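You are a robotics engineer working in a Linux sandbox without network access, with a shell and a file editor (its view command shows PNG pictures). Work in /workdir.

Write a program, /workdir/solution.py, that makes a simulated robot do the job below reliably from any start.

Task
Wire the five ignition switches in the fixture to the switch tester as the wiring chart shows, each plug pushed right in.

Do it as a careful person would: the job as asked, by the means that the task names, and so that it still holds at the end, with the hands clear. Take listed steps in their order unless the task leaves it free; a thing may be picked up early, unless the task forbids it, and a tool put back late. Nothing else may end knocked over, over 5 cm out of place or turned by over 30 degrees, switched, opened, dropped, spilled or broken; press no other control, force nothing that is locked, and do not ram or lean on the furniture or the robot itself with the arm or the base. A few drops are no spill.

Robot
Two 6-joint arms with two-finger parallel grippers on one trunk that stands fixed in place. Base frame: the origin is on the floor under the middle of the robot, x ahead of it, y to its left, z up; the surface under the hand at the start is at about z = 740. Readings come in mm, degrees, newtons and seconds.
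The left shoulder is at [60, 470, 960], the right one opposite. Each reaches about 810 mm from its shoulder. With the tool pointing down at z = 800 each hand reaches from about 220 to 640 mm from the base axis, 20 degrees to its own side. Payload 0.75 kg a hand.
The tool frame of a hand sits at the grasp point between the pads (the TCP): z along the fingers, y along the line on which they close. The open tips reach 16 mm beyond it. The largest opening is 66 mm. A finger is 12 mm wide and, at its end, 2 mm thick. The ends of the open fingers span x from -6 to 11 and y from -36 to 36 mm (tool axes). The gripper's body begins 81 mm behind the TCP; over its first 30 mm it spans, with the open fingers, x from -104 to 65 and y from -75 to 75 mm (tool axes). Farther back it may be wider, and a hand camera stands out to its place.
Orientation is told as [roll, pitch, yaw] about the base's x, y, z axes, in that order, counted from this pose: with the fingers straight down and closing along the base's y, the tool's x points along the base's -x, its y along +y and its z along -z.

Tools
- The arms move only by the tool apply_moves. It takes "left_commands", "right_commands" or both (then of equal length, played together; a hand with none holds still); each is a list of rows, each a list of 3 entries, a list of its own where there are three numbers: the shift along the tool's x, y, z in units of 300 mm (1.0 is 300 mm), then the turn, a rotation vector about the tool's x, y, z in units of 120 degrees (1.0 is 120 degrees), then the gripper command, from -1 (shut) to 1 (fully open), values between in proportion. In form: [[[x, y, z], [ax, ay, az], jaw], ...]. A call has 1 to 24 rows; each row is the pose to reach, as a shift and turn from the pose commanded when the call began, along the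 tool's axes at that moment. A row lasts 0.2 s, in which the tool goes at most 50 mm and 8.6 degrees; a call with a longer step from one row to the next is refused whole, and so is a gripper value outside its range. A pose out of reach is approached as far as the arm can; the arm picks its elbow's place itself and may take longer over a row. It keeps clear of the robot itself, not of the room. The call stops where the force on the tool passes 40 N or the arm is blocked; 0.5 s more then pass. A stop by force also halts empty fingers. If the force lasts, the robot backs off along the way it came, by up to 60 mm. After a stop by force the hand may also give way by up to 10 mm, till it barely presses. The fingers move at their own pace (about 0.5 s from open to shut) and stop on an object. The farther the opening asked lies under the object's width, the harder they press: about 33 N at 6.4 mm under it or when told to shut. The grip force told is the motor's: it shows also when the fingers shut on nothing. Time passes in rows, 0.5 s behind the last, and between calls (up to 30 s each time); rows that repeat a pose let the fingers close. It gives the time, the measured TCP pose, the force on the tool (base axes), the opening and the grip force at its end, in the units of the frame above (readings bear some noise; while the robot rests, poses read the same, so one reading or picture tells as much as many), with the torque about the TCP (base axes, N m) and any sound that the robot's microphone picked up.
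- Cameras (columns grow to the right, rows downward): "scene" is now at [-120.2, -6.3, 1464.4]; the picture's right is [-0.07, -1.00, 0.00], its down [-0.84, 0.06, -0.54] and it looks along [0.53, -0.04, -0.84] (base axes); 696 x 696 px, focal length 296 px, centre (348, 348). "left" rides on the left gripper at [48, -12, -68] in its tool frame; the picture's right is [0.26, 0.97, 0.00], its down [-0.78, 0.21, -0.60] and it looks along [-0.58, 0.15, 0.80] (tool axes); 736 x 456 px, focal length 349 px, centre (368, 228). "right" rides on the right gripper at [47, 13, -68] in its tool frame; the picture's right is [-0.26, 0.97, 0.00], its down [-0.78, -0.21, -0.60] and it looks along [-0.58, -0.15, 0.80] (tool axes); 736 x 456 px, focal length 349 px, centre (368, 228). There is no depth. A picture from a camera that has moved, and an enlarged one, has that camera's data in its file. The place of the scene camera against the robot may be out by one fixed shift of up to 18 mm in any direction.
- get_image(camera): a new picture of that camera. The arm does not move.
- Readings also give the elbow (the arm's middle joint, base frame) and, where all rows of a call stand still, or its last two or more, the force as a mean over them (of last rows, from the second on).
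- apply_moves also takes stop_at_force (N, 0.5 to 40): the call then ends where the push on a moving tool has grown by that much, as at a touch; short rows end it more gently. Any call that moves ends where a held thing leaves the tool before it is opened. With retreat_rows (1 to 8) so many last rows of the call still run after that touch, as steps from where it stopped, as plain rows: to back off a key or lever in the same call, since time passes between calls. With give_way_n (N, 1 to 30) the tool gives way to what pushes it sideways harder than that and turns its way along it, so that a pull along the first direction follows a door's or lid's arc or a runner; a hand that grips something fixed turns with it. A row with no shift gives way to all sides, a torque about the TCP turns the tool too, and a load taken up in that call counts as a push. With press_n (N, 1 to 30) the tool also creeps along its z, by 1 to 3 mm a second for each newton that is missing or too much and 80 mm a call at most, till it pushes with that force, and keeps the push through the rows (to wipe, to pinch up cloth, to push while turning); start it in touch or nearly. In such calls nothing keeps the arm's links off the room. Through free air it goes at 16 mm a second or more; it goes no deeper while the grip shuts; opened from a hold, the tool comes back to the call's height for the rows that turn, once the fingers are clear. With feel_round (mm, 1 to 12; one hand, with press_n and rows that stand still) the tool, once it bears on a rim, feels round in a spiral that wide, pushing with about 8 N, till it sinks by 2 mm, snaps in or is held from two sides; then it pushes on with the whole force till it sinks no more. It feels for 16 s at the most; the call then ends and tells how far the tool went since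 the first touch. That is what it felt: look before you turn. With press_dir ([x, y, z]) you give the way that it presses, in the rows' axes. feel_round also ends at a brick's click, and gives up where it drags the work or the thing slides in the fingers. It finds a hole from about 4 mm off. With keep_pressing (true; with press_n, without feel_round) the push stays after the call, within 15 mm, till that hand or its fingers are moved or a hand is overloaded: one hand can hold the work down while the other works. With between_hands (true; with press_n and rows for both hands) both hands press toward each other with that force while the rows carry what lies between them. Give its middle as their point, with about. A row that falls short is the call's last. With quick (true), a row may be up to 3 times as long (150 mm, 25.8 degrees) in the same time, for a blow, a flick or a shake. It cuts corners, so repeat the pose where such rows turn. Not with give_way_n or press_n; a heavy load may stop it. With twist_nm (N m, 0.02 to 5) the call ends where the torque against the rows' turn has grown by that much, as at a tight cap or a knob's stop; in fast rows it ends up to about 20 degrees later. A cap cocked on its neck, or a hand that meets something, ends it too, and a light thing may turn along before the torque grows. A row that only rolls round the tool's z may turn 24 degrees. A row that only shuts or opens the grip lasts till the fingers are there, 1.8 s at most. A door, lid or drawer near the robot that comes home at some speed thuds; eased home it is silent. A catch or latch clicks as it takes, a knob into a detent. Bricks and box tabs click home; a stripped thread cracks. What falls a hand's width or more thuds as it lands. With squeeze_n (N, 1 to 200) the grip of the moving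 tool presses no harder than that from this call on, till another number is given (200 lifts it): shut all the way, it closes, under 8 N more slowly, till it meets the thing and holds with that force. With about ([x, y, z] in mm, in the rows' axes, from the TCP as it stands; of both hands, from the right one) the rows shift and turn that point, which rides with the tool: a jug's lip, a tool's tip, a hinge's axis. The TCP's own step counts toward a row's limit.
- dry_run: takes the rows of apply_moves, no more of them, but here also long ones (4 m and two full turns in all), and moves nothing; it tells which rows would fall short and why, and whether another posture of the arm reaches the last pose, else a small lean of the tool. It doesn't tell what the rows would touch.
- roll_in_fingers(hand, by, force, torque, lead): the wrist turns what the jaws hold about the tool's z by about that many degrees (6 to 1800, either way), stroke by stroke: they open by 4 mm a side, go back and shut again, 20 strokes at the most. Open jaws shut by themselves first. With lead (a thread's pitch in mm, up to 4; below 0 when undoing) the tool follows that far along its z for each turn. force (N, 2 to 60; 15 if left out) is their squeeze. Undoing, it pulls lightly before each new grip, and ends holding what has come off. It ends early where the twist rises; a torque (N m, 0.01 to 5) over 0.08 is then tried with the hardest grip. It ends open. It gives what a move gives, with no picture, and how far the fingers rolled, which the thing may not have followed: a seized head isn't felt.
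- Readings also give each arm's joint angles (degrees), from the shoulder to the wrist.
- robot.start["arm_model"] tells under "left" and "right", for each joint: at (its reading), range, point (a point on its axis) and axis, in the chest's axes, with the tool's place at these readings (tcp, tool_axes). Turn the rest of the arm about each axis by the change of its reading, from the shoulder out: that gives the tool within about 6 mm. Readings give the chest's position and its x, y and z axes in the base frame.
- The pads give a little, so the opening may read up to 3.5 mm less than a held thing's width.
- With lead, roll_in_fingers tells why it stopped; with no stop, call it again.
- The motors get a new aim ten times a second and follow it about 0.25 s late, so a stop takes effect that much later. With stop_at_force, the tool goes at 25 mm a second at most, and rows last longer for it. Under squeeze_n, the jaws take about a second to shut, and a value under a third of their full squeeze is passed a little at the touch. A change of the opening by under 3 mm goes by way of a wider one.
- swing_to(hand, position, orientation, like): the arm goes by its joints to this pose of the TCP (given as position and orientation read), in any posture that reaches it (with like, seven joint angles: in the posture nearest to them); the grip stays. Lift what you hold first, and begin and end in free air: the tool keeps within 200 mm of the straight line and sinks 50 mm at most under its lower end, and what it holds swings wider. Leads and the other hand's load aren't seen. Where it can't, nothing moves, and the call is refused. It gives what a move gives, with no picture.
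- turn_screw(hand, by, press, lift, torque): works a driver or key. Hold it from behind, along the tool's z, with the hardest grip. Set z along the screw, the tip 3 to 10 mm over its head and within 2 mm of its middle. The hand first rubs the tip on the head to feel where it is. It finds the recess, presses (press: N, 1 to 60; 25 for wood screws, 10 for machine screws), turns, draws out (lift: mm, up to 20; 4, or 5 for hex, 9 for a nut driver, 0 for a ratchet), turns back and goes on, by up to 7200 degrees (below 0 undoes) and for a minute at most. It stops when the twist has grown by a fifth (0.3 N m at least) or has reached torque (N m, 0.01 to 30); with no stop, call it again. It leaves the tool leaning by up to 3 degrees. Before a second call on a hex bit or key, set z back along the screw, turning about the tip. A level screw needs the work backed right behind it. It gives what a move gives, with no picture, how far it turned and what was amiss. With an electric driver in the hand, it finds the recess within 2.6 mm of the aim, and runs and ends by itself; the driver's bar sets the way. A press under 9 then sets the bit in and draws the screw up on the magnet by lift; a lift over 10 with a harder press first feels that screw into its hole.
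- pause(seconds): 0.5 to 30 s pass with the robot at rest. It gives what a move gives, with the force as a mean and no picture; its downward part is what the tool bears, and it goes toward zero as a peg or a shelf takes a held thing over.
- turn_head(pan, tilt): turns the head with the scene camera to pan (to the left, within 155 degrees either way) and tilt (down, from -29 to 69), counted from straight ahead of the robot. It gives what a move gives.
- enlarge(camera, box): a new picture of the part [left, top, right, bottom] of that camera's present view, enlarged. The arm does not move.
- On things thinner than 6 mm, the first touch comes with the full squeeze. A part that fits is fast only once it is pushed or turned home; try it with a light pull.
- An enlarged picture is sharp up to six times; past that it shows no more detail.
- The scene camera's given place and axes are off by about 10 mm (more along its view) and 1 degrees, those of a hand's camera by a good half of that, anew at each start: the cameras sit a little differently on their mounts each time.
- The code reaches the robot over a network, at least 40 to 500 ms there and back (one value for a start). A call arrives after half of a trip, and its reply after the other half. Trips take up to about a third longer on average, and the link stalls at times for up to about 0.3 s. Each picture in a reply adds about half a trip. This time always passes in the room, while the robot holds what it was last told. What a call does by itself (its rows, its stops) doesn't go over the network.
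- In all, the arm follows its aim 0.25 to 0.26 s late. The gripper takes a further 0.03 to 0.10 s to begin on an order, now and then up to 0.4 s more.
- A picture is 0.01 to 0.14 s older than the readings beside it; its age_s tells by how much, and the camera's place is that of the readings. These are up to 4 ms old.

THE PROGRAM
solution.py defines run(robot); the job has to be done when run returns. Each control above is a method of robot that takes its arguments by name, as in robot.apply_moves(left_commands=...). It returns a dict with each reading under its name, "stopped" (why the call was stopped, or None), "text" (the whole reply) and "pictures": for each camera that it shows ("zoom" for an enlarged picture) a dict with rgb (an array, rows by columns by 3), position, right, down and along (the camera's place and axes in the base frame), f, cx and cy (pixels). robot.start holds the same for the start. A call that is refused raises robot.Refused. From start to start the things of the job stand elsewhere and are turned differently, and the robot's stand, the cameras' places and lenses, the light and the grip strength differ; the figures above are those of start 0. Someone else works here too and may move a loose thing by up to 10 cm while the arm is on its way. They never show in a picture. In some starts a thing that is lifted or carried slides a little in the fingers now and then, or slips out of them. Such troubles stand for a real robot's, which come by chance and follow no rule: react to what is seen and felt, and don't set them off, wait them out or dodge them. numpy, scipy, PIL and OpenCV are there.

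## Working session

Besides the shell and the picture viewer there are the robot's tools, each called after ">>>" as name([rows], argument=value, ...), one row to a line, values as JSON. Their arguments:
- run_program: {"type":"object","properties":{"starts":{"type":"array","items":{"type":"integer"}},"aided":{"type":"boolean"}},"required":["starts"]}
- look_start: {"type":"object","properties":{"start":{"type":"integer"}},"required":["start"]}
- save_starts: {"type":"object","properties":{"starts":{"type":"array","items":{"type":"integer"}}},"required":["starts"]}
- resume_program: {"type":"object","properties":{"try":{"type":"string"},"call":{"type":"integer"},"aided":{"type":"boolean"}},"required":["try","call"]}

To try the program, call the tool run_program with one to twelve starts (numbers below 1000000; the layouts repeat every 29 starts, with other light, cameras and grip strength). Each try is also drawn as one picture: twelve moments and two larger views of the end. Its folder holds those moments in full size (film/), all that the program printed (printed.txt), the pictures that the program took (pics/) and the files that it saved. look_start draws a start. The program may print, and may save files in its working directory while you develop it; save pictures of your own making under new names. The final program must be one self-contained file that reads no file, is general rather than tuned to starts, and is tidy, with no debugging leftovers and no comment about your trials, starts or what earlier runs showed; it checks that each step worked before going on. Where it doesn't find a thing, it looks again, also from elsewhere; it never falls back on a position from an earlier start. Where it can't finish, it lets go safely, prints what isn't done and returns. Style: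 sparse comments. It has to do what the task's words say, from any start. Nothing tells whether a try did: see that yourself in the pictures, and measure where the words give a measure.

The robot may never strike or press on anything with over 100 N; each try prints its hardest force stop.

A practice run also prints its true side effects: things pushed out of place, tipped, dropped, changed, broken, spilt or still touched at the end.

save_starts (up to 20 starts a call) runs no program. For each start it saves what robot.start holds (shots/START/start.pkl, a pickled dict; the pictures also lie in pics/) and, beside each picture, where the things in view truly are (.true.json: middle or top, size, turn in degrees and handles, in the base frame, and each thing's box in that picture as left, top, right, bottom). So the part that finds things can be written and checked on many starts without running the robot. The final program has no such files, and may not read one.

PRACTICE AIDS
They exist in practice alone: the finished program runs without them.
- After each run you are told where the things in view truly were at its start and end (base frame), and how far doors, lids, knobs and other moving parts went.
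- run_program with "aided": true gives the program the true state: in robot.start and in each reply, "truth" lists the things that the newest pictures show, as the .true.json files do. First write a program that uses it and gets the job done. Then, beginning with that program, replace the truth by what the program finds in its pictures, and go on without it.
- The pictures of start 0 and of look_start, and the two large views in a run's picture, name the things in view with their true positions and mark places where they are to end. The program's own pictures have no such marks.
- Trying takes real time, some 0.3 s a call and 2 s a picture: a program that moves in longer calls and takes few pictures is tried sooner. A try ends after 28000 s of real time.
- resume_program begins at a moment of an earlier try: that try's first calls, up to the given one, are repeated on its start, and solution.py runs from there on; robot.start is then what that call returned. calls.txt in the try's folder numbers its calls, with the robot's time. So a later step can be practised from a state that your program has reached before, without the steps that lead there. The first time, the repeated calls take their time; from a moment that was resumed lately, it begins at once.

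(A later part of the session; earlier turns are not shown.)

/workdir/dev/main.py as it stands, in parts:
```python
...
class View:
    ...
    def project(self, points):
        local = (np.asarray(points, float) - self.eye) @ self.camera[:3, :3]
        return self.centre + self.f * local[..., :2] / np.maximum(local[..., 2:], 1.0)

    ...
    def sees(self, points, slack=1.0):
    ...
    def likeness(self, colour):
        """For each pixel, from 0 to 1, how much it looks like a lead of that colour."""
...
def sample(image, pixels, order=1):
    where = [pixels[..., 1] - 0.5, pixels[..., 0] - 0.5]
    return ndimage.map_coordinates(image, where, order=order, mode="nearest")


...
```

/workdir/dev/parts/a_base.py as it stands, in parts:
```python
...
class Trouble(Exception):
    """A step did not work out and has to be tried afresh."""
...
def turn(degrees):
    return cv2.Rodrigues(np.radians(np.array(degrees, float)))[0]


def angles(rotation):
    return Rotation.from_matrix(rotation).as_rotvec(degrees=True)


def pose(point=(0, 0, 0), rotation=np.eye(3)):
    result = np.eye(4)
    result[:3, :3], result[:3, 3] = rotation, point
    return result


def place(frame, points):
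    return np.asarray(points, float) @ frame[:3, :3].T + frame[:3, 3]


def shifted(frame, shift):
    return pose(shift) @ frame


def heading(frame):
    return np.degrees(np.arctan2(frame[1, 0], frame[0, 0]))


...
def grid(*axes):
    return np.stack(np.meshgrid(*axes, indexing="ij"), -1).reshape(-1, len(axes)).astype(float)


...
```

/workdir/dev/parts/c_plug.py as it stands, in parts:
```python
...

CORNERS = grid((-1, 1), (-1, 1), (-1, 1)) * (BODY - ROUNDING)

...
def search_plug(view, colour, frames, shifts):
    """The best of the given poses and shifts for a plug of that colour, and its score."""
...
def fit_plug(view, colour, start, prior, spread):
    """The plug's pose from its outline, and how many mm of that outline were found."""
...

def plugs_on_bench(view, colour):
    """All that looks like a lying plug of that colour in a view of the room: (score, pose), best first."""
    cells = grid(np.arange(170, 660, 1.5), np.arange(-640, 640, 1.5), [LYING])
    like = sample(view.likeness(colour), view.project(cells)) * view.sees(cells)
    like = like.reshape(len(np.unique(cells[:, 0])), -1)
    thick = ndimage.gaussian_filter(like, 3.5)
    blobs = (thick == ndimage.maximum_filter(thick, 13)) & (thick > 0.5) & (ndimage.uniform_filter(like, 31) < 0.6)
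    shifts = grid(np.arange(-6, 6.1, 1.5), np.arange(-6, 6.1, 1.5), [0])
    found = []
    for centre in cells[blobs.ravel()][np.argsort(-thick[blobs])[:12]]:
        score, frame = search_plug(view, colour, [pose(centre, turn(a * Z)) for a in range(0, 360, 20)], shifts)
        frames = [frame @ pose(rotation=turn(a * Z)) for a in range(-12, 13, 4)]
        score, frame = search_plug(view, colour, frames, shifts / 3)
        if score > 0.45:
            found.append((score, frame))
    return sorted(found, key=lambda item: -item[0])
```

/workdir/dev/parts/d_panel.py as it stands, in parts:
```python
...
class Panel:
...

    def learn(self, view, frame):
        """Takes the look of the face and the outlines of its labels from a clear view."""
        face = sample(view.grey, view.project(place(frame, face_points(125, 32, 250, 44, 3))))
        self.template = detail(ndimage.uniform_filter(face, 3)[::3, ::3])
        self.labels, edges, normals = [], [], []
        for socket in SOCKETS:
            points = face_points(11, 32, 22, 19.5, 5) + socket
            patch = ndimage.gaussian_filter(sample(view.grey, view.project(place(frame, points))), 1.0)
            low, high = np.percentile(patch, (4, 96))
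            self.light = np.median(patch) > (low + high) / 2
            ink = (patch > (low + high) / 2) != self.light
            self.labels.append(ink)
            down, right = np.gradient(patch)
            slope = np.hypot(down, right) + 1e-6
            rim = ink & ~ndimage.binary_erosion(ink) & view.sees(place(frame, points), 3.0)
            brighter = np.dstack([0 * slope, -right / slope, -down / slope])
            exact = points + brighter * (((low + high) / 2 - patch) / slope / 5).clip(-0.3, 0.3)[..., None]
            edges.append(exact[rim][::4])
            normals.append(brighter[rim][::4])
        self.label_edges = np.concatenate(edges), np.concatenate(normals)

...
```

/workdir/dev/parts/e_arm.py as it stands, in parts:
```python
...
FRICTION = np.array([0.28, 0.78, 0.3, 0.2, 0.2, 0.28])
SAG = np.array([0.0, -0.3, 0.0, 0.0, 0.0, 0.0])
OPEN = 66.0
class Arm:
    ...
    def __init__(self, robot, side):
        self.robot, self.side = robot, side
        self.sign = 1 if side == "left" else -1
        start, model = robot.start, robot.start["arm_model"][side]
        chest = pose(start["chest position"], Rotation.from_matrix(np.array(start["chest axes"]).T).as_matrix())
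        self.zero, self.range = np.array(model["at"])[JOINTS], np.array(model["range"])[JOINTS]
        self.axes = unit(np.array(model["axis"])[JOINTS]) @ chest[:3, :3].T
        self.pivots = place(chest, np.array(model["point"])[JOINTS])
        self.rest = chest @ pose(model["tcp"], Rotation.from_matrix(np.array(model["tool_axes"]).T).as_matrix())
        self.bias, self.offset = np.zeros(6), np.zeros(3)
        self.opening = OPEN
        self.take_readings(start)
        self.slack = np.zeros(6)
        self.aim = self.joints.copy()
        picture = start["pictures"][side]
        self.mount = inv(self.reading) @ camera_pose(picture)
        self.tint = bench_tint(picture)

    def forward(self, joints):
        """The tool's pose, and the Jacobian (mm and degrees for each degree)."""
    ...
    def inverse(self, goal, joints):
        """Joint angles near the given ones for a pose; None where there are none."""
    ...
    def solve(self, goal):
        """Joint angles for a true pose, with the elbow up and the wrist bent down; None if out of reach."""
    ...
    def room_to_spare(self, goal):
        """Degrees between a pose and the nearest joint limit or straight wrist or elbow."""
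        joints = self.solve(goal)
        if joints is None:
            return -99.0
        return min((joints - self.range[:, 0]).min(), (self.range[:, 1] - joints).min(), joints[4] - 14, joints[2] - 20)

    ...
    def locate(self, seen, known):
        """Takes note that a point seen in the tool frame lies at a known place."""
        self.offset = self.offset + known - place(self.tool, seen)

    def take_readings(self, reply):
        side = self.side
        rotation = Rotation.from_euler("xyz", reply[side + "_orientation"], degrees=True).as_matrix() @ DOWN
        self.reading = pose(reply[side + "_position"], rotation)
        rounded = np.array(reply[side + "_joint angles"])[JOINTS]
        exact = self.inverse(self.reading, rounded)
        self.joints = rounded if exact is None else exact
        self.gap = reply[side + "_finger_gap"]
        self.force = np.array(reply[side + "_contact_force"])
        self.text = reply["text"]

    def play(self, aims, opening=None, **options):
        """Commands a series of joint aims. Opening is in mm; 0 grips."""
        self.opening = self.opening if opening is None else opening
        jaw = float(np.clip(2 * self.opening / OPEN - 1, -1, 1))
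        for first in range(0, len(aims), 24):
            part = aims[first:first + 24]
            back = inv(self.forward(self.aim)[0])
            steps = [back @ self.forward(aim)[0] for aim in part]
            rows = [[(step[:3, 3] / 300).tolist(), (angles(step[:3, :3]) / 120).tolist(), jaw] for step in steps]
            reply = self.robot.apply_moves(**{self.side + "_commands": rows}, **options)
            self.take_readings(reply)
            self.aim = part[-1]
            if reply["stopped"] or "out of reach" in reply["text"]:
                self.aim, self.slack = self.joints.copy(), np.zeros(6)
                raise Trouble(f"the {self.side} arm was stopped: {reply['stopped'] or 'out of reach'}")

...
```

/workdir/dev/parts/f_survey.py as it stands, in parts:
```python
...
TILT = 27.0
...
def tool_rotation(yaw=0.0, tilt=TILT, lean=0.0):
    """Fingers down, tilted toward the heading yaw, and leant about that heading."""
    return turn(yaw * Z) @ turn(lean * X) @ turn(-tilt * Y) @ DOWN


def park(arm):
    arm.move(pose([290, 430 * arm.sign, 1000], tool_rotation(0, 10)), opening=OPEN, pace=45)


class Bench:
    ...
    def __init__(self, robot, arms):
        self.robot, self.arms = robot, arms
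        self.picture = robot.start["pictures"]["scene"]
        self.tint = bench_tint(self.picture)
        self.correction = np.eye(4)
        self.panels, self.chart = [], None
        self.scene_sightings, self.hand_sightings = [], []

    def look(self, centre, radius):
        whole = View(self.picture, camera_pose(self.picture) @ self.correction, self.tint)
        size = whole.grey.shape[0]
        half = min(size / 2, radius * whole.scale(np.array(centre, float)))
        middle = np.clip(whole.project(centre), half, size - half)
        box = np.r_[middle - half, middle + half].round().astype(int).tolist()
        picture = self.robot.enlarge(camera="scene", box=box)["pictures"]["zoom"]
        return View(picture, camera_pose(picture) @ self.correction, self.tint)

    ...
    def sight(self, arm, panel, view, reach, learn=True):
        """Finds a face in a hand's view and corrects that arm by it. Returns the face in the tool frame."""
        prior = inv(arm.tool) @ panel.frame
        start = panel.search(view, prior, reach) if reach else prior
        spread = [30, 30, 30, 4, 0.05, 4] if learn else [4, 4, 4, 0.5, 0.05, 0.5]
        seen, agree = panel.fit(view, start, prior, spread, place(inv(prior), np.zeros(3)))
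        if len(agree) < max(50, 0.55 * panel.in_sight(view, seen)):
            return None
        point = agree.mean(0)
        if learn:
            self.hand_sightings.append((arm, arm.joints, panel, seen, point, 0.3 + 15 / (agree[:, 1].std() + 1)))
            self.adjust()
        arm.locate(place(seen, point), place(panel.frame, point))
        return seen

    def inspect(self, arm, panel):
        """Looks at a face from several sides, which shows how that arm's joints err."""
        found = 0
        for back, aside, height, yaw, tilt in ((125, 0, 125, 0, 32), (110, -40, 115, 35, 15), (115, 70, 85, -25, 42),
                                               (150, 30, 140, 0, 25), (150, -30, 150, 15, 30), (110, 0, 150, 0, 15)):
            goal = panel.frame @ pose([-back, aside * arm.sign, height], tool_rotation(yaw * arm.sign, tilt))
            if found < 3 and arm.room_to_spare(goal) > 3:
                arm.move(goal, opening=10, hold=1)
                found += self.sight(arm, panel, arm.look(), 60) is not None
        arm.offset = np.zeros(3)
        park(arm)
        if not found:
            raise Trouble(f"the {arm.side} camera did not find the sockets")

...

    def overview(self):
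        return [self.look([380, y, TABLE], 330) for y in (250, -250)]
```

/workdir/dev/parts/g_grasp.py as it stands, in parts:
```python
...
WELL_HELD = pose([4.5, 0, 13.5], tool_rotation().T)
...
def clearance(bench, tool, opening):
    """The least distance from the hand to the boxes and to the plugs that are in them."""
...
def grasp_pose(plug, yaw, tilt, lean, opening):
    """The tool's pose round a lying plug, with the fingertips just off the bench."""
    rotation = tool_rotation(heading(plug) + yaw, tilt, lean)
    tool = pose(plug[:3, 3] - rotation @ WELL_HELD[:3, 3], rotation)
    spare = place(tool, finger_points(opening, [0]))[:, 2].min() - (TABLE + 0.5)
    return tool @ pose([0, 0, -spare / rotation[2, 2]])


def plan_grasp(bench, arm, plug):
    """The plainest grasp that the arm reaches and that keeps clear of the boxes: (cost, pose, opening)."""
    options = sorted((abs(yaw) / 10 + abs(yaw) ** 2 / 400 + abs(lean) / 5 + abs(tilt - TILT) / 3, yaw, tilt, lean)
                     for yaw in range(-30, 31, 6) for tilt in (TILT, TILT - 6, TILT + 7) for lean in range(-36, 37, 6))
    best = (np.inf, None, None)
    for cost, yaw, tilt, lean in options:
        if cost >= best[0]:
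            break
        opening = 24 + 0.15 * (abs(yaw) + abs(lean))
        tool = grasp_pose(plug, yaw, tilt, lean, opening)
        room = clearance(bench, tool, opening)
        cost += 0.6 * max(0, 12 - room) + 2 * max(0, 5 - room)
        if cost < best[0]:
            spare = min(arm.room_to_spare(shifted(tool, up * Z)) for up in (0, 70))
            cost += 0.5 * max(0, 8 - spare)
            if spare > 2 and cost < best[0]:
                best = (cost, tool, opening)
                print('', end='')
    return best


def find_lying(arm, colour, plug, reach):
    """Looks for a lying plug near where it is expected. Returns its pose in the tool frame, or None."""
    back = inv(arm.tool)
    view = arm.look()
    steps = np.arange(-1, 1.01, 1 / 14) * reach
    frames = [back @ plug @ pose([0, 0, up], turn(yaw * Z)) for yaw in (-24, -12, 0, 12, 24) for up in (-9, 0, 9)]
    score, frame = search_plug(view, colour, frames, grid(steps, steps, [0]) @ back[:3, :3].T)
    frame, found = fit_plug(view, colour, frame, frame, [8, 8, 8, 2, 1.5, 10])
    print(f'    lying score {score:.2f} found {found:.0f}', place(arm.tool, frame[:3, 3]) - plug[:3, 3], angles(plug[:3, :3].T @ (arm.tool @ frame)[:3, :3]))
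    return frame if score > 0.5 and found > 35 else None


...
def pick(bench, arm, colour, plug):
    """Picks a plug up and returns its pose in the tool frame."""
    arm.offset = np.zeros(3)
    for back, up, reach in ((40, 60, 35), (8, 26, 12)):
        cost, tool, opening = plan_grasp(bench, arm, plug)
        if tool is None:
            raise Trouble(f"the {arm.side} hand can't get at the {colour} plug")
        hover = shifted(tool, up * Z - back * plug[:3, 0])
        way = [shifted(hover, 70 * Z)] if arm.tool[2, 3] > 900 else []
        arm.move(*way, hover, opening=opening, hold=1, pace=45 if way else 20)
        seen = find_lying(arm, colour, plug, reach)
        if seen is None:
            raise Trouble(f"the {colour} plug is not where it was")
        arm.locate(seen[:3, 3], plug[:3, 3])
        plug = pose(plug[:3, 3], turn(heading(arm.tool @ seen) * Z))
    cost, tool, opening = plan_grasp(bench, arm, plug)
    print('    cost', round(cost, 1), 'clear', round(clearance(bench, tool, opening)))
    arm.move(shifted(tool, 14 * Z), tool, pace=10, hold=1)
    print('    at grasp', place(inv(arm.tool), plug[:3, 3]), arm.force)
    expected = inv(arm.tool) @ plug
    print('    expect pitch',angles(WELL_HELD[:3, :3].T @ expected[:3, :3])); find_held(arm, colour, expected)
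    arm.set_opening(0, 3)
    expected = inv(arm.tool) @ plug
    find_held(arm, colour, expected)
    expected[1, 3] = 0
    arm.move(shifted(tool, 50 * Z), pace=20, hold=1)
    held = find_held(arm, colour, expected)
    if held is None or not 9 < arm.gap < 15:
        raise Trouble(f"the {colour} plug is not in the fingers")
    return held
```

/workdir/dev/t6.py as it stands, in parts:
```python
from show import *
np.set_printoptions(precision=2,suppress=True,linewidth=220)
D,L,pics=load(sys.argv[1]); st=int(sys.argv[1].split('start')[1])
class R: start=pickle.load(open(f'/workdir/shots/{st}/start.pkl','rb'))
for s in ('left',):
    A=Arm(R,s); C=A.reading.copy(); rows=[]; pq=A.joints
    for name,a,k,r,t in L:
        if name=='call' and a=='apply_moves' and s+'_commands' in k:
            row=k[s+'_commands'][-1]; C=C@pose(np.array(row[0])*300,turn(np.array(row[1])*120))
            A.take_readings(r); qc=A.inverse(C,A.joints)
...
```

```bash
cd /workdir; cat runs/010_start0/log.txt
```

```text
red left [379.  347.5 746.5] 88
    lying score 0.91 found 66 [-2.   3.4 -4.1] [-1.3  0.2  3.5]
    lying score 1.00 found 64 [ 0.  -1.4  0.8] [-0.2 -1.2  0.1]
    cost 0.0 clear 60
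    at grasp [ 5.8  0.8 14.5] [-6.9  1.9 13.1]
    expect pitch [0.1 0.  0. ]
    held score 0.99 found 60 [ 5.   1.5 14.6] [ 4.1 -1.1  0.6] gap 24.2
    held score 0.97 found 44 [ 5.7  0.4 12.7] [ 0.1  0.1 -0.2] gap 11.7
    held score 0.99 found 41 [ 5.2  0.7 13.6] [ 0.4 -0.5 -0.1] gap 11.7
    look True [-23.7  -1.7  84.9]     -> [-25.5   0.3  81.7] [-0.7 -1.3 -0.2] [-5.3  1.7  0.8] 11.7
    held score 0.94 found 52 [ 5.   1.  13.9] [ 3.3 -0.5  1.1] gap 11.7
    look True [-14.3   4.9 -14.6]     -> [-14.1   5.  -14.8] [3.8 1.8 1.5] [-5.5  2.5  1.3] 11.7
     ('pre', 0, 0) [-1.1 -3.7  3. ] [-0.6 -0.6 -0.2] [ 5.1 -3.5 -4.4] 11.7
   !! call 41 t 76.0 stopped in row 2 (left hand): it sank and bears again, or is held from two sides; the commanded pose is now the measured one ['the left tool went since the first touch: [24.4, -1.2, 3.7]', 'stopped in row 2 (left hand): it sank and bears again, or is held from two sides; the commanded pose is now the measured one']
the left arm was stopped: stopped in row 2 (left hand): it sank and bears again, or is held from two sides; the commanded pose is now the measured one
     ('felt', 13.5) [28.  -5.3  7.6] [ 0.6  4.1 -1.4] [-0.5  0.3  1.8] 11.7
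    held score 0.95 found 59 [ 8.5  0.7 12.6] [  3.6 -17.4   2. ] gap 11.7
    look False [-17.6   3.    2.2]     -> [-17.6   3.    2.2] [  0.9 -16.5   1.9] [-5.3  3.2  1. ] 11.7
     ('pre', 3, 0) [-3.6  2.4  0.5] [-0.2  0.1 -0.4] [-7.3  3.4  2.4] 11.7
   !! call 47 t 100.8 None ['the left tool went since the first touch: [1.2, -2.2, 7.2]']
     ('felt', 19.2) [24.2 -4.8  3.2] [-3.   5.3 -1.5] [-22.8   5.7   8.6] 11.7
    held score 0.99 found 64 [ 9.2  0.4 12.8] [  0.1 -22.1   0.1] gap 11.7
    look False [-12.4  -0.3   1.4]     -> [-12.4  -0.3   1.4] [-4.  -4.6 -0.9] [ 6.1 -2.2 -3.6] 11.7
     ('pre', 0, 3) [-6.1  2.4 -0.5] [ 0.6  0.2 -0.2] [-6.7  3.5  2.3] 11.7
   !! call 53 t 124.9 None ['the left tool went since the first touch: [1.6, -0.4, 2.7]']
     ('felt', 19.0) [20.8 -5.5  2.2] [-3.2  3.8 -3.8] [-12.7  -4.   -3.3] 11.8
    held score 0.96 found 66 [ 9.3  0.6 12.4] [  3.8 -19.1   1.8] gap 11.7
    look False [-11.7   2.3  -1.9]     -> [-11.7   2.3  -1.9] [3.9 3.6 1. ] [-6.5  2.9  1.4] 11.7
     ('pre', -3, 0) [ 0.5 -4.2  2.5] [ 0.1 -0.5 -0.1] [ 8.5 -4.4 -3.2] 11.7
   !! call 59 t 149.6 None ['the left tool went since the first touch: [1.3, 2.4, 1.7]']
     ('felt', 18.8) [23.6 -4.1  9.4] [-0.6  4.1 -1.6] [-22.    2.2  -6. ] 11.7
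    held score 1.00 found 60 [10.2  0.2 10.4] [  4.4 -13.    2.9] gap 11.7
    look False [-13.    1.1  -0.2]     -> [-13.    1.1  -0.2] [0.6 6.4 1.1] [1.6 0.  2.3] 11.7
     ('pre', 0, -3) [-1.6 -0.5 -1.1] [ 0.1 -0.6  0.1] [ 7.3 -2.1 -3.7] 11.7
   !! call 65 t 167.9 stopped in row 2 (left hand): the force on the tool passed its limit at 40 N (the readings are from after the stop); the commanded pose is now the measured one ['the left tool went since the first touch: [2.9, -1.1, -2.5]', 'stops so far: 1, the hardest at 40 N', 'stopped in row 2 (left hand): the force on the tool passed its limit at 40 N (the readings are from after the stop); the commanded pose is now the measured one']
the left arm was stopped: stopped in row 2 (left hand): the force on the tool passed its limit at 40 N (the readings are from after the stop); the commanded pose is now the measured one
     ('felt', 12.1) [24.6 -9.1  1.6] [ 1.4  3.5 -2.6] [ 0.7 -0.6  3.1] 11.7
   !! call 66 t 169.9 None ['stops so far: 1, the hardest at 40 N']
   !! call 67 t 171.1 None ['stops so far: 1, the hardest at 40 N']
    held score 1.00 found 58 [11.1  0.9 12.9] [  6.6 -16.8   5. ] gap 11.7
    look False [-13.8   2.4  -4.7]     -> [-13.8   2.4  -4.7] [ 2.4 -3.1  2.1] [-6.9  2.7  2.5] 11.7
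   !! call 70 t 173.1 None ['stops so far: 1, the hardest at 40 N']
     ('pre', 0, 0) [-4.5  0.5 -0.6] [0.1 0.3 0.4] [-6.3  1.1  2.8] 11.7
   !! call 71 t 187.3 None ['the left tool went since the first touch: [0.6, -3.8, 8.3]', 'stops so far: 1, the hardest at 40 N']
     ('felt', 14.2) [24.2 -5.5  7.2] [-2.1  4.   0.3] [-7.2  1.8  3.9] 11.8
   !! call 73 t 189.0 None ['stops so far: 1, the hardest at 40 N']
   !! call 75 t 190.4 None ['stops so far: 1, the hardest at 40 N']
   !! call 77 t 191.8 None ['stops so far: 1, the hardest at 40 N']
   !! call 78 t 193.6 None ['stops so far: 1, the hardest at 40 N']
red right [ 392.  -156.   746.5] -80
   !! call 82 t 198.9 None ['stops so far: 1, the hardest at 40 N']
    lying score 1.00 found 58 [ 1.1 -4.8 -3.3] [1.  0.7 1.6]
   !! call 84 t 200.9 None ['stops so far: 1, the hardest at 40 N']
    lying score 1.00 found 62 [-0.7  1.2  0.7] [-0.4  0.5 -0.4]
    cost 0.0 clear 82
   !! call 86 t 203.3 None ['stops so far: 1, the hardest at 40 N']
    at grasp [ 7.4 -0.6 13. ] [-5.4 -5.1  5.4]
    expect pitch [ 0.  -0.1  0.1]
    held score 1.00 found 56 [ 7.3 -0.6 11.8] [ 0.9 -0.6  0.7] gap 24.0
   !! call 88 t 205.1 None ['stops so far: 1, the hardest at 40 N']
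    held score 1.00 found 46 [ 7.  -0.4 11.2] [-1.1 -1.2  1.2] gap 12.0
   !! call 90 t 207.1 None ['stops so far: 1, the hardest at 40 N']
    held score 1.00 found 44 [ 6.6 -0.7 12.1] [-0.9 -2.6  1.1] gap 12.0
   !! call 92 t 210.9 None ['stops so far: 1, the hardest at 40 N']
    look True [-25.1  -1.1  71.1]     -> [-24.1  -5.   68.6] [-0.4  0.2  0.3] [-6.4 -6.1  0.9] 12.0
   !! call 94 t 213.6 None ['stops so far: 1, the hardest at 40 N']
    held score 1.00 found 48 [ 6.7 -0.7 12.3] [ 0.3 -4.5  0.3] gap 12.0
    look True [-10.7  -1.2   0.5]     -> [-10.7  -0.8   0.4] [ 1.2 -1.7 -1.1] [-7.4 -7.1  2.3] 12.0
   !! call 97 t 215.5 None ['stops so far: 1, the hardest at 40 N']
     ('pre', 0, 0) [-4.2 -0.  -0.6] [ 0.   0.  -0.1] [-8.4 -7.3  1. ] 12.0
   !! call 98 t 219.8 stopped in row 2 (right hand): the force on the tool passed its limit at 40 N (the readings are from after the stop); the commanded pose is now the measured one ['the right tool went since the first touch: [7.0, 0.6, -0.2]', 'heard: snap', 'stops so far: 2, the hardest at 40 N', 'stopped in row 2 (right hand): the force on the tool passed its limit at 40 N (the readings are from after the stop); the commanded pose is now the measured one']
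the right arm was stopped: stopped in row 2 (right hand): the force on the tool passed its limit at 40 N (the readings are from after the stop); the commanded pose is now the measured one
     ('felt', 4.3) [13.8  0.5 -2.9] [-1.5  3.1  0.2] [-2.2 -0.5  4.2] 12.0
   !! call 99 t 221.6 None ['heard: pop', 'stops so far: 2, the hardest at 40 N']
   !! call 100 t 222.8 None ['stops so far: 2, the hardest at 40 N']
    held score 1.00 found 51 [ 7.  -0.7 12.3] [ 1.  -6.2 -0.3] gap 12.0
    look True [-9.8 -1.9  0.8]     -> [-10.3  -2.7   1. ] [ 0.4 -1.2 -1.1] [-7.5 -7.4  1. ] 12.0
   !! call 103 t 224.8 None ['stops so far: 2, the hardest at 40 N']
     ('pre', 3, 0) [-5.   4.4 -0.1] [ 0.4 -0.2  0.3] [-7.9 -7.5  0.8] 12.0
   !! call 104 t 242.8 None ['the right tool went since the first touch: [1.2, -1.8, 0.8]', 'stops so far: 2, the hardest at 40 N']
     ('felt', 18.0) [ 4.3  8.  -3.5] [-0.6  4.2  4.5] [-3.6 14.5 -2.5] 12.0
   !! call 105 t 244.2 None ['stops so far: 2, the hardest at 40 N']
   !! call 106 t 245.6 None ['stops so far: 2, the hardest at 40 N']
    held score 1.00 found 44 [ 7.2 -0.5 11.2] [1.  2.1 0.3] gap 12.0
    look False [ -5.7 -11.8  -1. ]     -> [ -5.7 -11.8  -1. ] [-0.9  8.5 -0.9] [-11.8  -5.3 -10.4] 12.0
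   !! call 109 t 247.9 None ['stops so far: 2, the hardest at 40 N']
     ('pre', 0, 3) [ -0.7 -11.   -1.4] [-1.   0.7 -1.4] [  2.3   9.6 -11.3] 12.0
   !! call 110 t 252.3 stopped in row 2 (right hand): it sank and bears again, or is held from two sides; the commanded pose is now the measured one ['the right tool went since the first touch: [-4.7, 0.2, -13.1]', 'heard: snap', 'stops so far: 2, the hardest at 40 N', 'stopped in row 2 (right hand): it sank and bears again, or is held from two sides; the commanded pose is now the measured one']
the right arm was stopped: stopped in row 2 (right hand): it sank and bears again, or is held from two sides; the commanded pose is now the measured one
     ('felt', 4.4) [ 8.3 -7.1  1.2] [-0.5  1.8 -1. ] [-1.1 -0.7 -4.9] 12.0
   !! call 111 t 253.9 None ['stops so far: 2, the hardest at 40 N']
   !! call 112 t 255.3 None ['stops so far: 2, the hardest at 40 N']
    held score 1.00 found 40 [ 7.  -0.9 11.7] [-0.1  9.7  0.3] gap 12.0
    look False [ -1.9 -11.   -1.6]     -> [ -1.9 -11.   -1.6] [-1.4  7.4 -1.3] [ 1.3 -9.4 -4.5] 12.0
   !! call 115 t 257.3 None ['stops so far: 2, the hardest at 40 N']
     ('pre', -3, 0) [ -1.8 -11.2  -1.3] [-0.3  0.8 -1.2] [ 9.7  3.5 -7.1] 12.0
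   !! call 116 t 260.9 stopped in row 2 (right hand): the force on the tool passed its limit at 40 N (the readings are from after the stop); the commanded pose is now the measured one ['the right tool went since the first touch: [12.7, 6.8, 0.1]', 'stops so far: 3, the hardest at 40 N', 'stopped in row 2 (right hand): the force on the tool passed its limit at 40 N (the readings are from after the stop); the commanded pose is now the measured one']
the right arm was stopped: stopped in row 2 (right hand): the force on the tool passed its limit at 40 N (the readings are from after the stop); the commanded pose is now the measured one
     ('felt', 3.6) [11.4 -2.5 -1.5] [-0.6  2.8  0.3] [-3.1 -3.7  1.3] 12.0
   !! call 117 t 262.5 None ['heard: pop', 'stops so far: 3, the hardest at 40 N']
   !! call 118 t 263.9 None ['stops so far: 3, the hardest at 40 N']
    held score 1.00 found 40 [ 7.3 -0.5 11.1] [-0.1 10.5  0.6] gap 12.0
    look True [-10.3  -2.7  -0.4]     -> [-8.  -0.6 -0.3] [-0.2  0.8 -0.2] [-3.7 -4.5  1.8] 12.0
   !! call 121 t 265.4 None ['stops so far: 3, the hardest at 40 N']
     ('pre', 0, -3) [-3.4  1.1 -0.7] [ 0.2 -0.1  0.1] [-4.3 -3.8  3.3] 12.0
   !! call 122 t 275.3 stopped in row 2 (right hand): it sank and bears again, or is held from two sides; the commanded pose is now the measured one ['the right tool went since the first touch: [8.0, -1.8, 1.3]', 'heard: snap', 'stops so far: 3, the hardest at 40 N', 'stopped in row 2 (right hand): it sank and bears again, or is held from two sides; the commanded pose is now the measured one']
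the right arm was stopped: stopped in row 2 (right hand): it sank and bears again, or is held from two sides; the commanded pose is now the measured one
     ('felt', 9.9) [13.2  0.  -1.4] [-1.   2.   0.4] [-3.2 -3.7  0.4] 12.0
   !! call 123 t 276.9 None ['heard: pop', 'stops so far: 3, the hardest at 40 N']
   !! call 124 t 278.1 None ['stops so far: 3, the hardest at 40 N']
    held score 1.00 found 40 [ 7.4 -0.5 11.2] [0.6 9.5 0.4] gap 12.0
    look True [-9.7 -3.  -0.8]     -> [-9.7 -3.2 -1. ] [ 0.8 -1.  -0.3] [-5.4 -6.3  2.2] 12.0
   !! call 127 t 279.6 None ['stops so far: 3, the hardest at 40 N']
     ('pre', 0, 0) [-5.2  0.5  0.2] [-0.1 -0.  -0.2] [-5.3 -6.8  1.5] 12.0
   !! call 128 t 283.9 stopped in row 2 (right hand): the force on the tool passed its limit at 40 N (the readings are from after the stop); the commanded pose is now the measured one ['the right tool went since the first touch: [5.3, 0.3, 0.3]', 'heard: snap', 'stops so far: 4, the hardest at 40 N', 'stopped in row 2 (right hand): the force on the tool passed its limit at 40 N (the readings are from after the stop); the commanded pose is now the measured one']
the right arm was stopped: stopped in row 2 (right hand): the force on the tool passed its limit at 40 N (the readings are from after the stop); the commanded pose is now the measured one
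     ('felt', 4.3) [13.3 -0.2 -1.8] [-1.6  2.4 -0.4] [2.7 4.  3. ] 12.0
   !! call 130 t 285.9 None ['stops so far: 4, the hardest at 40 N']
   !! call 132 t 287.2 None ['stops so far: 4, the hardest at 40 N']
   !! call 134 t 288.6 None ['stops so far: 4, the hardest at 40 N']
   !! call 135 t 291.2 None ['stops so far: 4, the hardest at 40 N']
```

```bash
cd /workdir/dev
sed -i 's/print(t,.dq.,A.joints-pq,.res.,qc-A.joints,.tau.,tau)/(int(sys.argv[2])<=t<=int(sys.argv[3])) and print(t,len(k[s+"_commands"]),"q",A.joints,"dq",A.joints-pq,"res",qc-A.joints)/' t6.py; python t6.py 010_start0 29 41 | head -9; ls ../runs/005_start29 ../runs/004_start0; head -c 1500 ../runs/005_start29/solution.py
```

```text
29 5 q [ 34.05  32.34 112.38 -26.65  53.1  142.47] dq [-1.18  2.76  1.01 -2.   -3.57  1.96] res [-0.28  1.1  -0.01 -0.82 -0.4   0.83]
31 3 q [ 34.2   32.38 112.39 -26.55  53.38 142.57] dq [0.16 0.04 0.   0.1  0.28 0.1 ] res [-0.44  1.06 -0.02 -0.91 -0.68  0.73]
33 4 q [ 34.14  25.58 112.29 -24.43  59.72 138.87] dq [-0.06 -6.81 -0.09  2.12  6.34 -3.7 ] res [-0.3  -0.84  0.15 -0.45 -0.21  0.09]
35 15 q [ 30.54  13.3  115.   -27.23  28.57  51.5 ] dq [ -3.61 -12.28   2.71  -2.81 -31.15 -87.37] res [-0.4   0.47 -0.28 -0.72 -0.23 -0.08]
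37 7 q [ 29.17  28.19 113.12 -36.97  20.04  61.73] dq [-1.37 14.9  -1.88 -9.74 -8.53 10.23] res [-0.36  0.39 -0.35 -1.24  0.    0.64]
40 5 q [ 27.51  26.25 113.18 -32.04  15.67  55.56] dq [-1.65 -1.95  0.06  4.93 -4.37 -6.17] res [-0.42 -1.11  0.62 -1.54  0.05  0.92]
41 2 q [ 24.94  29.89 102.4  -14.46  25.3   34.58] dq [ -2.57   3.65 -10.78  17.58   9.63 -20.98] res [  2.16  -4.76  11.39 -19.12  -9.58  21.89]
0 [ 0.   -0.33] 0.95
1 [0.12 0.15] 1.41
../runs/004_start0:
calls.txt
film
film.png
log.pkl
pics
printed.txt
solution.py

../runs/005_start29:
calls.txt
film
film.png
log.pkl
pics
printed.txt
solution.py
import sys; sys.path.insert(0,'/workdir/dev')
import numpy as np, time, pickle, cv2
from kin import *
LOG=[]
class A:
    def __init__(s,robot):
        s.r=robot; s.last=robot.start
        s.cmd={h:s.pose(h) for h in ('left','right')}
        s.k={h:Kin(robot.start,h) for h in ('left','right')}
    def pose(s,h): return np.array(s.last[h+'_position']),rot(s.last[h+'_orientation'])
    def q(s,h): return np.radians(np.array(s.last[h+'_joint angles'])[J6])
    def go(s,h,p,R,jaw=1,step=30,hold=0,**kw):
        p0,Ra=s.cmd[h]; p=np.array(p,float)
        d=Ra.T@(p-p0); w=Rot.from_matrix(Ra.T@R).as_rotvec(degrees=True)
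        n=int(max(1,np.ceil(np.linalg.norm(d)/step),np.ceil(np.linalg.norm(w)/8)))
        rows=[[list(d*k/n/300),list(w*k/n/120),jaw] for k in range(1,n+1)]
        rows+= [rows[-1]]*hold
        s.last=s.r.apply_moves(**{h+'_commands':rows},**kw)
        s.cmd[h]=(p,R)
        p1,R1=s.pose(h)
        LOG.append((h,p,R,{k:v for k,v in s.last.items() if k not in('truth','pictures')}))
        print(h,'n',n,'err',np.round(p1-p,1),np.round(Rot.from_matrix(R1@R.T).as_rotvec(degrees=True),1),'F',s.last[h+'_contact_force'],s.last['stopped'],'t',s.last['time'])

def box(pic,P,r):
    v=np.array(P)-pic['position']; u=pic['cx']+pic['f']*(v@pic['right'])/(v@pic['along']); w=pic['cy']+pic['f']*(v@pic['down'])/(v@pic['along'])
    return [int(u-r),int(w-r),int(u+r),int(w+r)]
def run(robot):
    a=A(robot)
    a.go('left',[250,430,1000],rot([0,0,0]))
    h='right'; sc=robot.
```

```bash
cd /workdir/dev && python - <<'E'
p='parts/e_arm.py'; s=open(p).read()
a=s.index("    def play(self"); b=s.index("    def look(self")
s=s[:a]+'''    def play(self, aims, opening=None):
        """Commands a series of joint aims. Opening is in mm; 0 grips."""
        self.opening = self.opening if opening is None else opening
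        jaw = float(np.clip(2 * self.opening / OPEN - 1, -1, 1))
        frames = [self.forward(aim)[0] for aim in [self.aim, *aims]]
        steps = [inv(a) @ b for a, b in zip(frames, frames[1:])]
        counts = [int(max(norm(step[:3, 3]) / 47, norm(angles(step[:3, :3])) / 8.2)) + 1 for step in steps]
        aims = [a + (b - a) * (k + 1) / count for a, b, count in zip([self.aim, *aims], aims, counts)
                for k in range(count)]
        for first in range(0, len(aims), 24):
            part = aims[first:first + 24]
            back = inv(self.forward(self.aim)[0])
            steps = [back @ self.forward(aim)[0] for aim in part]
            rows = [[(step[:3, 3] / 300).tolist(), (angles(step[:3, :3]) / 120).tolist(), jaw] for step in steps]
            reply = self.robot.apply_moves(**{self.side + "_commands": rows})
            self.take_readings(reply)
            self.aim = part[-1]
            if reply["stopped"] or "out of reach" in reply["text"]:
                self.aim = self.joints.copy()
                raise Trouble(f"the {self.side} arm was stopped: {reply['stopped'] or 'out of reach'}")

    def path(self, start, goal, pace):
        """Joint angles that take the TCP straight from one set of them to another."""
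        first, last = self.forward(start)[0], self.forward(goal)[0]
        count = int(np.ceil(max(norm(last[:3, 3] - first[:3, 3]) / pace, 0.01,
                                norm(angles(first[:3, :3].T @ last[:3, :3])) / 7.5, abs(goal[5] - start[5]) / 9)))
        path = []
        for part in np.arange(1, count + 1) / count:
            blend = start + part * (goal - start)
            wanted = pose(first[:3, 3] + part * (last[:3, 3] - first[:3, 3]), self.forward(blend)[0][:3, :3])
            joints = self.inverse(wanted, blend)
            path.append(blend if joints is None or np.abs(joints - blend).max() > 25 else joints)
        return path

    def move(self, *goals, opening=None, pace=35.0, hold=1, free=True):
        """Goes through poses, leading each joint by what its friction will hold back.

        Where the move ends in free air, the joints' lag also shows how the command has drifted.
        """
        path = [self.joints]
        for goal in goals:
            joints = self.solve(goal)
            if joints is None:
                raise Trouble(f"the {self.side} arm can't reach that far")
            path += self.path(path[-1], joints, pace)
        at, lead, aims = self.joints, self.aim - self.joints - SAG, []
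        for joints in path[1:]:
            goes = np.abs(joints - at) > 0.07
            lead = np.where(goes, np.sign(joints - at) * FRICTION, lead)
            at = np.where(goes, joints, at)
            aims.append(joints + SAG + lead)
        self.play(aims + aims[-1:] * hold, opening)
        if free:
            lag = self.aim - self.joints - SAG
            slid = np.ptp(path, axis=0) > 0.4
            self.aim = self.aim + 0.5 * (np.where(slid, lead, lag.clip(-FRICTION, FRICTION)) - lag)

    def relax(self):
        """Takes the push off whatever the hand bears on."""
        self.play([self.joints + SAG + 0.5 * (self.aim - self.joints - SAG).clip(-FRICTION, FRICTION)] * 2)

    def set_opening(self, opening):
        self.play([self.aim] * 3, opening)

'''+s[b:]
s=s.replace("""        self.take_readings(start)
        self.slack = np.zeros(6)
""","""        self.sounds = []
        self.take_readings(start)
""")
s=s.replace("""        self.text = reply["text"]
""","""        self.sounds += [line for line in reply["text"].splitlines() if line.startswith("heard")]

    def heard(self, sound):
        return any(sound in line for line in self.sounds)
""")
open(p,'w').write(s)

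p='parts/c_plug.py'; s=open(p).read()
a=s.index("def plugs_on_bench")
s=s[:a]+'''def plugs_on_bench(view, colour, like, long_enough):
    """All that looks like a lying plug in a view of the room, as (score, pose). The maps are over CELLS."""
    thick = ndimage.gaussian_filter(like, 3.5)
    blobs = ((thick == ndimage.maximum_filter(thick, 13)) & (thick > 0.45)
             & (ndimage.uniform_filter(like, 31) < 0.6) & long_enough)
    shifts = grid(np.arange(-6, 6.1, 1.5), np.arange(-6, 6.1, 1.5), [0])
    found = []
    for centre in CELLS[blobs][np.argsort(-thick[blobs])[:8]]:
        score, frame = search_plug(view, colour, [pose(centre, turn(a * Z)) for a in range(0, 360, 20)], shifts)
        frames = [frame @ pose(rotation=turn(a * Z)) for a in range(-12, 13, 4)]
        found.append(search_plug(view, colour, frames, shifts / 3))
    return found


'''
s=s.replace("CORNERS = grid(","""CELL = 1.5
CELLS = grid(np.arange(170, 680, CELL), np.arange(-660, 660, CELL), [LYING]).reshape(340, 880, 3)
CORNERS = grid(""")
open(p,'w').write(s)

p='parts/f_survey.py'; s=open(p).read()
a=s.index("    def overview")
s=s[:a]+'''    def overview(self):
        """Maps the leads on the bench. Returns, for each colour, its lying plugs as (score, pose), best first."""
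        self.views = [self.look([380, y, TABLE], 330) for y in (250, -250)]
        bare = np.ones(CELLS.shape[:2], bool)
        for panel in self.panels:
            local = place(inv(panel.frame), CELLS)
            bare &= (local[..., 0] < 0) | (np.abs(local[..., 1]) > 140 + 0.5 * local[..., 0])
        plugs = {}
        for colour in COLOURS:
            maps = [sample(view.likeness(colour), view.project(CELLS)) * view.sees(CELLS) * bare for view in self.views]
            self.leads[colour] = np.maximum(*maps)
            parts, _ = ndimage.label(ndimage.maximum_filter(self.leads[colour] > 0.4, 11))
            lengths = [0] + [max(side.stop - side.start for side in box) for box in ndimage.find_objects(parts)]
            long_enough = (CELL * np.array(lengths) > 130)[parts]
            found = [plug for view, like in zip(self.views, maps) for plug in plugs_on_bench(view, colour, like, long_enough)]
            plugs[colour] = []
            for score, plug in sorted(found, key=lambda item: -item[0]):
                known = [other for _, other in plugs[colour]] + self.plugged(colour)
                if score > 0.55 and all(norm(self.views[0].project(plug[:3, 3]) - self.views[0].project(other[:3, 3])) > 22
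                                        for other in known):
                    plugs[colour].append((score, plug))
        return plugs

    def plugged(self, colour):
        return [panel.seat(index) for panel, index in zip(self.panels, self.chart[colour]) if index in panel.taken]

    def clutter(self, colour):
        """A map over CELLS of all leads but one."""
        return np.max([like for other, like in self.leads.items() if other != colour], 0)


def on_map(values, points):
    cells = (points[..., :2] - CELLS[0, 0, :2]) / CELL
    return ndimage.map_coordinates(values, [cells[..., 0], cells[..., 1]], order=1)


'''
s=s.replace("self.panels, self.chart = [], None","self.panels, self.chart, self.views, self.leads = [], None, [], {}")
s=s.replace("arm.move(goal, opening=10, hold=1)","arm.move(goal, opening=10)")
s=s.replace("opening=OPEN, pace=45)","pace=45, hold=0)")
s=s.replace("spread = [30, 30, 30, 4, 0.05, 4] if learn else [4, 4, 4, 0.5, 0.05, 0.5]","spread = [30, 30, 30, 4, 0.05, 4] if learn else [1.5, 4, 4, 0.2, 0.05, 0.1]")
open(p,'w').write(s)

p='parts/d_panel.py'; s=open(p).read()
s=s.replace("    def learn(self",'''    def seat(self, index, short=0.0, aside=0.0, up=0.0):
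        """The pose of a plug that is right in a socket, or that far off it."""
        return self.frame @ pose(SOCKETS[index] + [-BODY[0] - short, aside, up])

    def learn(self''')
open(p,'w').write(s)

p='parts/g_grasp.py'; s=open(p).read()
a=s.index("def plan_grasp")
s=s[:a]+'''def plan_grasp(bench, arm, colour, plug):
    """The plainest grasp that the arm reaches and that keeps clear of the boxes: (cost, pose, opening)."""
    clutter = bench.clutter(colour)
    options = sorted((abs(yaw) / 10 + abs(yaw) ** 2 / 400 + abs(lean) / 5 + abs(tilt - TILT) / 3, yaw, tilt, lean)
                     for yaw in range(-30, 31, 6) for tilt in (TILT, TILT - 6, TILT + 7) for lean in range(-36, 37, 6))
    best = (np.inf, None, None)
    for cost, yaw, tilt, lean in options:
        if cost >= best[0]:
            break
        opening = 23 + 0.15 * (abs(yaw) + abs(lean))
        tool = grasp_pose(plug, yaw, tilt, lean, opening)
        room = clearance(bench, tool, opening)
        cost += 0.6 * max(0, 12 - room) + 2 * max(0, 5 - room)
        if cost < best[0]:
            spare = min(arm.room_to_spare(shifted(tool, up * Z)) for up in (0, 70))
            cost += 0.5 * max(0, 8 - spare)
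            if spare > 2 and cost < best[0]:
                best = (cost, tool, opening)
    return best


def find_lying(arm, colour, plug, reach):
    """Looks for a lying plug near where it is expected. Returns its pose in the tool frame, or None."""
    back = inv(arm.tool)
    view = arm.look()
    steps = np.arange(-1, 1.01, 1 / 14) * reach
    frames = [back @ plug @ pose([0, 0, up], turn(yaw * Z)) for yaw in (-24, -12, 0, 12, 24) for up in (-9, 0, 9)]
    score, frame = search_plug(view, colour, frames, grid(steps, steps, [0]) @ back[:3, :3].T)
    frame, found = fit_plug(view, colour, frame, frame, [8, 8, 8, 4, 1.5, 10])
    note(f'  lying {score:.2f} {found:.0f}', place(arm.tool, frame[:3, 3]) - plug[:3, 3], angles(plug[:3, :3].T @ (arm.tool @ frame)[:3, :3]))
    return frame if score > 0.5 and found > 35 else None


def find_held(arm, colour, expected):
    """The pose of the plug in the fingers."""
    if arm.gap < 8:
        raise Trouble(f"the {colour} plug is not in the fingers")
    view = arm.look(expected[:3, 3], 90)
    steps = np.arange(-6, 6.1, 1.0)
    frames = [expected @ pose(rotation=turn([0, pitch, 0])) for pitch in range(-18, 19, 6)]
    score, frame = search_plug(view, colour, frames, grid(steps, [-1, 0, 1], steps))
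    frame, found = fit_plug(view, colour, frame, expected, [5, 1, 5, 1, 10, 1])
    note(f'  held {score:.2f} {found:.0f}', frame[:3, 3], angles(WELL_HELD[:3, :3].T @ frame[:3, :3]), 'gap', arm.gap)
    if found < 25:
        raise Trouble(f"the {colour} plug was not seen in the fingers")
    return frame


def pick(bench, arm, colour, plug):
    """Picks a plug up and returns its pose in the tool frame."""
    arm.offset = np.zeros(3)
    for back, up, reach in ((40, 60, 35), (8, 26, 12)):
        _, tool, opening = plan_grasp(bench, arm, colour, plug)
        if tool is None:
            raise Trouble(f"the {arm.side} hand can't get at the {colour} plug")
        hover = shifted(tool, up * Z - back * plug[:3, 0])
        way = [shifted(hover, 70 * Z)] if arm.tool[2, 3] > 900 else []
        arm.move(*way, hover, opening=opening, pace=45 if way else 20)
        seen = find_lying(arm, colour, plug, reach)
        if seen is None:
            raise Trouble(f"the {colour} plug is not where it was")
        arm.locate(seen[:3, 3], plug[:3, 3])
        plug = pose(plug[:3, 3], turn(heading(arm.tool @ seen) * Z))
    cost, tool, opening = plan_grasp(bench, arm, colour, plug)
    arm.move(shifted(tool, 16 * Z), shifted(tool, 9 * Z), pace=10)
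    arm.move(tool, pace=5, free=False)
    note('  grasp cost', round(cost, 1), 'clear', round(clearance(bench, tool, opening)), angles(plug[:3, :3].T @ tool[:3, :3] @ WELL_HELD[:3, :3]), 'err', (arm.tool - tool)[:3, 3] @ plug[:3, :3], arm.force)
    arm.set_opening(0)
    expected = pose(place(inv(arm.tool), plug[:3, 3]) * [1, 0, 1], WELL_HELD[:3, :3])
    away = -X * max(0, 30 - clearance(bench, tool, opening))
    arm.move(shifted(tool, 45 * Z + away), pace=20)
    return find_held(arm, colour, expected)


def put_down(bench, arm, colour, held):
    """Lays the held plug on a bare patch in front of the boxes."""
    here = arm.tool @ held
    face = min(panel.frame[0, 3] for panel in bench.panels)
    busy = ndimage.uniform_filter(bench.clutter(colour), 25)
    spots = grid(np.arange(face - 210, face - 109, 10), here[1, 3] + arm.sign * np.arange(-70, 31, 10), [LYING + 1.5])
    costs = 3000 * on_map(busy, spots) + norm(spots - here[:3, 3], axis=1)
    for spot, yaw in itertools.product(spots[np.argsort(costs)], (60, 80, 30)):
        tool = pose(rotation=tool_rotation(yaw * arm.sign))
        tool = shifted(tool, spot - place(tool, held[:3, 3]))
        if min(arm.room_to_spare(shifted(tool, up * Z)) for up in (0, 60)) > 5 and clearance(bench, tool, 30) > 25:
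            arm.move(shifted(arm.tool, [-25, 0, 15]), shifted(tool, 55 * Z), shifted(tool, 15 * Z), pace=30)
            arm.move(tool, pace=6, free=False)
            break
    arm.set_opening(30)


E
open(p,'w').write(s)
E
sed -i '/^E$/d' parts/g_grasp.py; tail -5 parts/g_grasp.py
```

```text
  File "<stdin>", line 158
    s=s[:a]+'''def plan_grasp(bench, arm, colour, plug):
            ^
SyntaxError: unterminated triple-quoted string literal (detected at line 248)
bash: syntax error near unexpected token `p,'w''
bash: `open(p,'w').write(s)'
```

```bash
d=$(ls -dt /tmp/bash_jobs.*/* | sed -n 2p); ls -la $d; grep -l "def put_down" -r /tmp/bash_jobs.*/ 2>/dev/null | head
```

```text
total 40
drwxr-xr-x  8 agent agent 4096 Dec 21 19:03 .
drwxr-xr-x 22 root  root  4096 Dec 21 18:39 ..
drwxr-xr-x  4 agent agent 4096 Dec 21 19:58 dev
drwxr-xr-x  2 agent agent 4096 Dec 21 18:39 pics
drwxr-xr-x 16 agent agent 4096 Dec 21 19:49 runs
drwxr-xr-x 42 agent agent 4096 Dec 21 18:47 shots
-rw-r--r--  1 agent agent 2429 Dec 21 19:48 solution.py
drwxr-xr-x  3 agent agent 4096 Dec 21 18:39 start0
drwxr-xr-x  2 agent agent 4096 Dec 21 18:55 view
```

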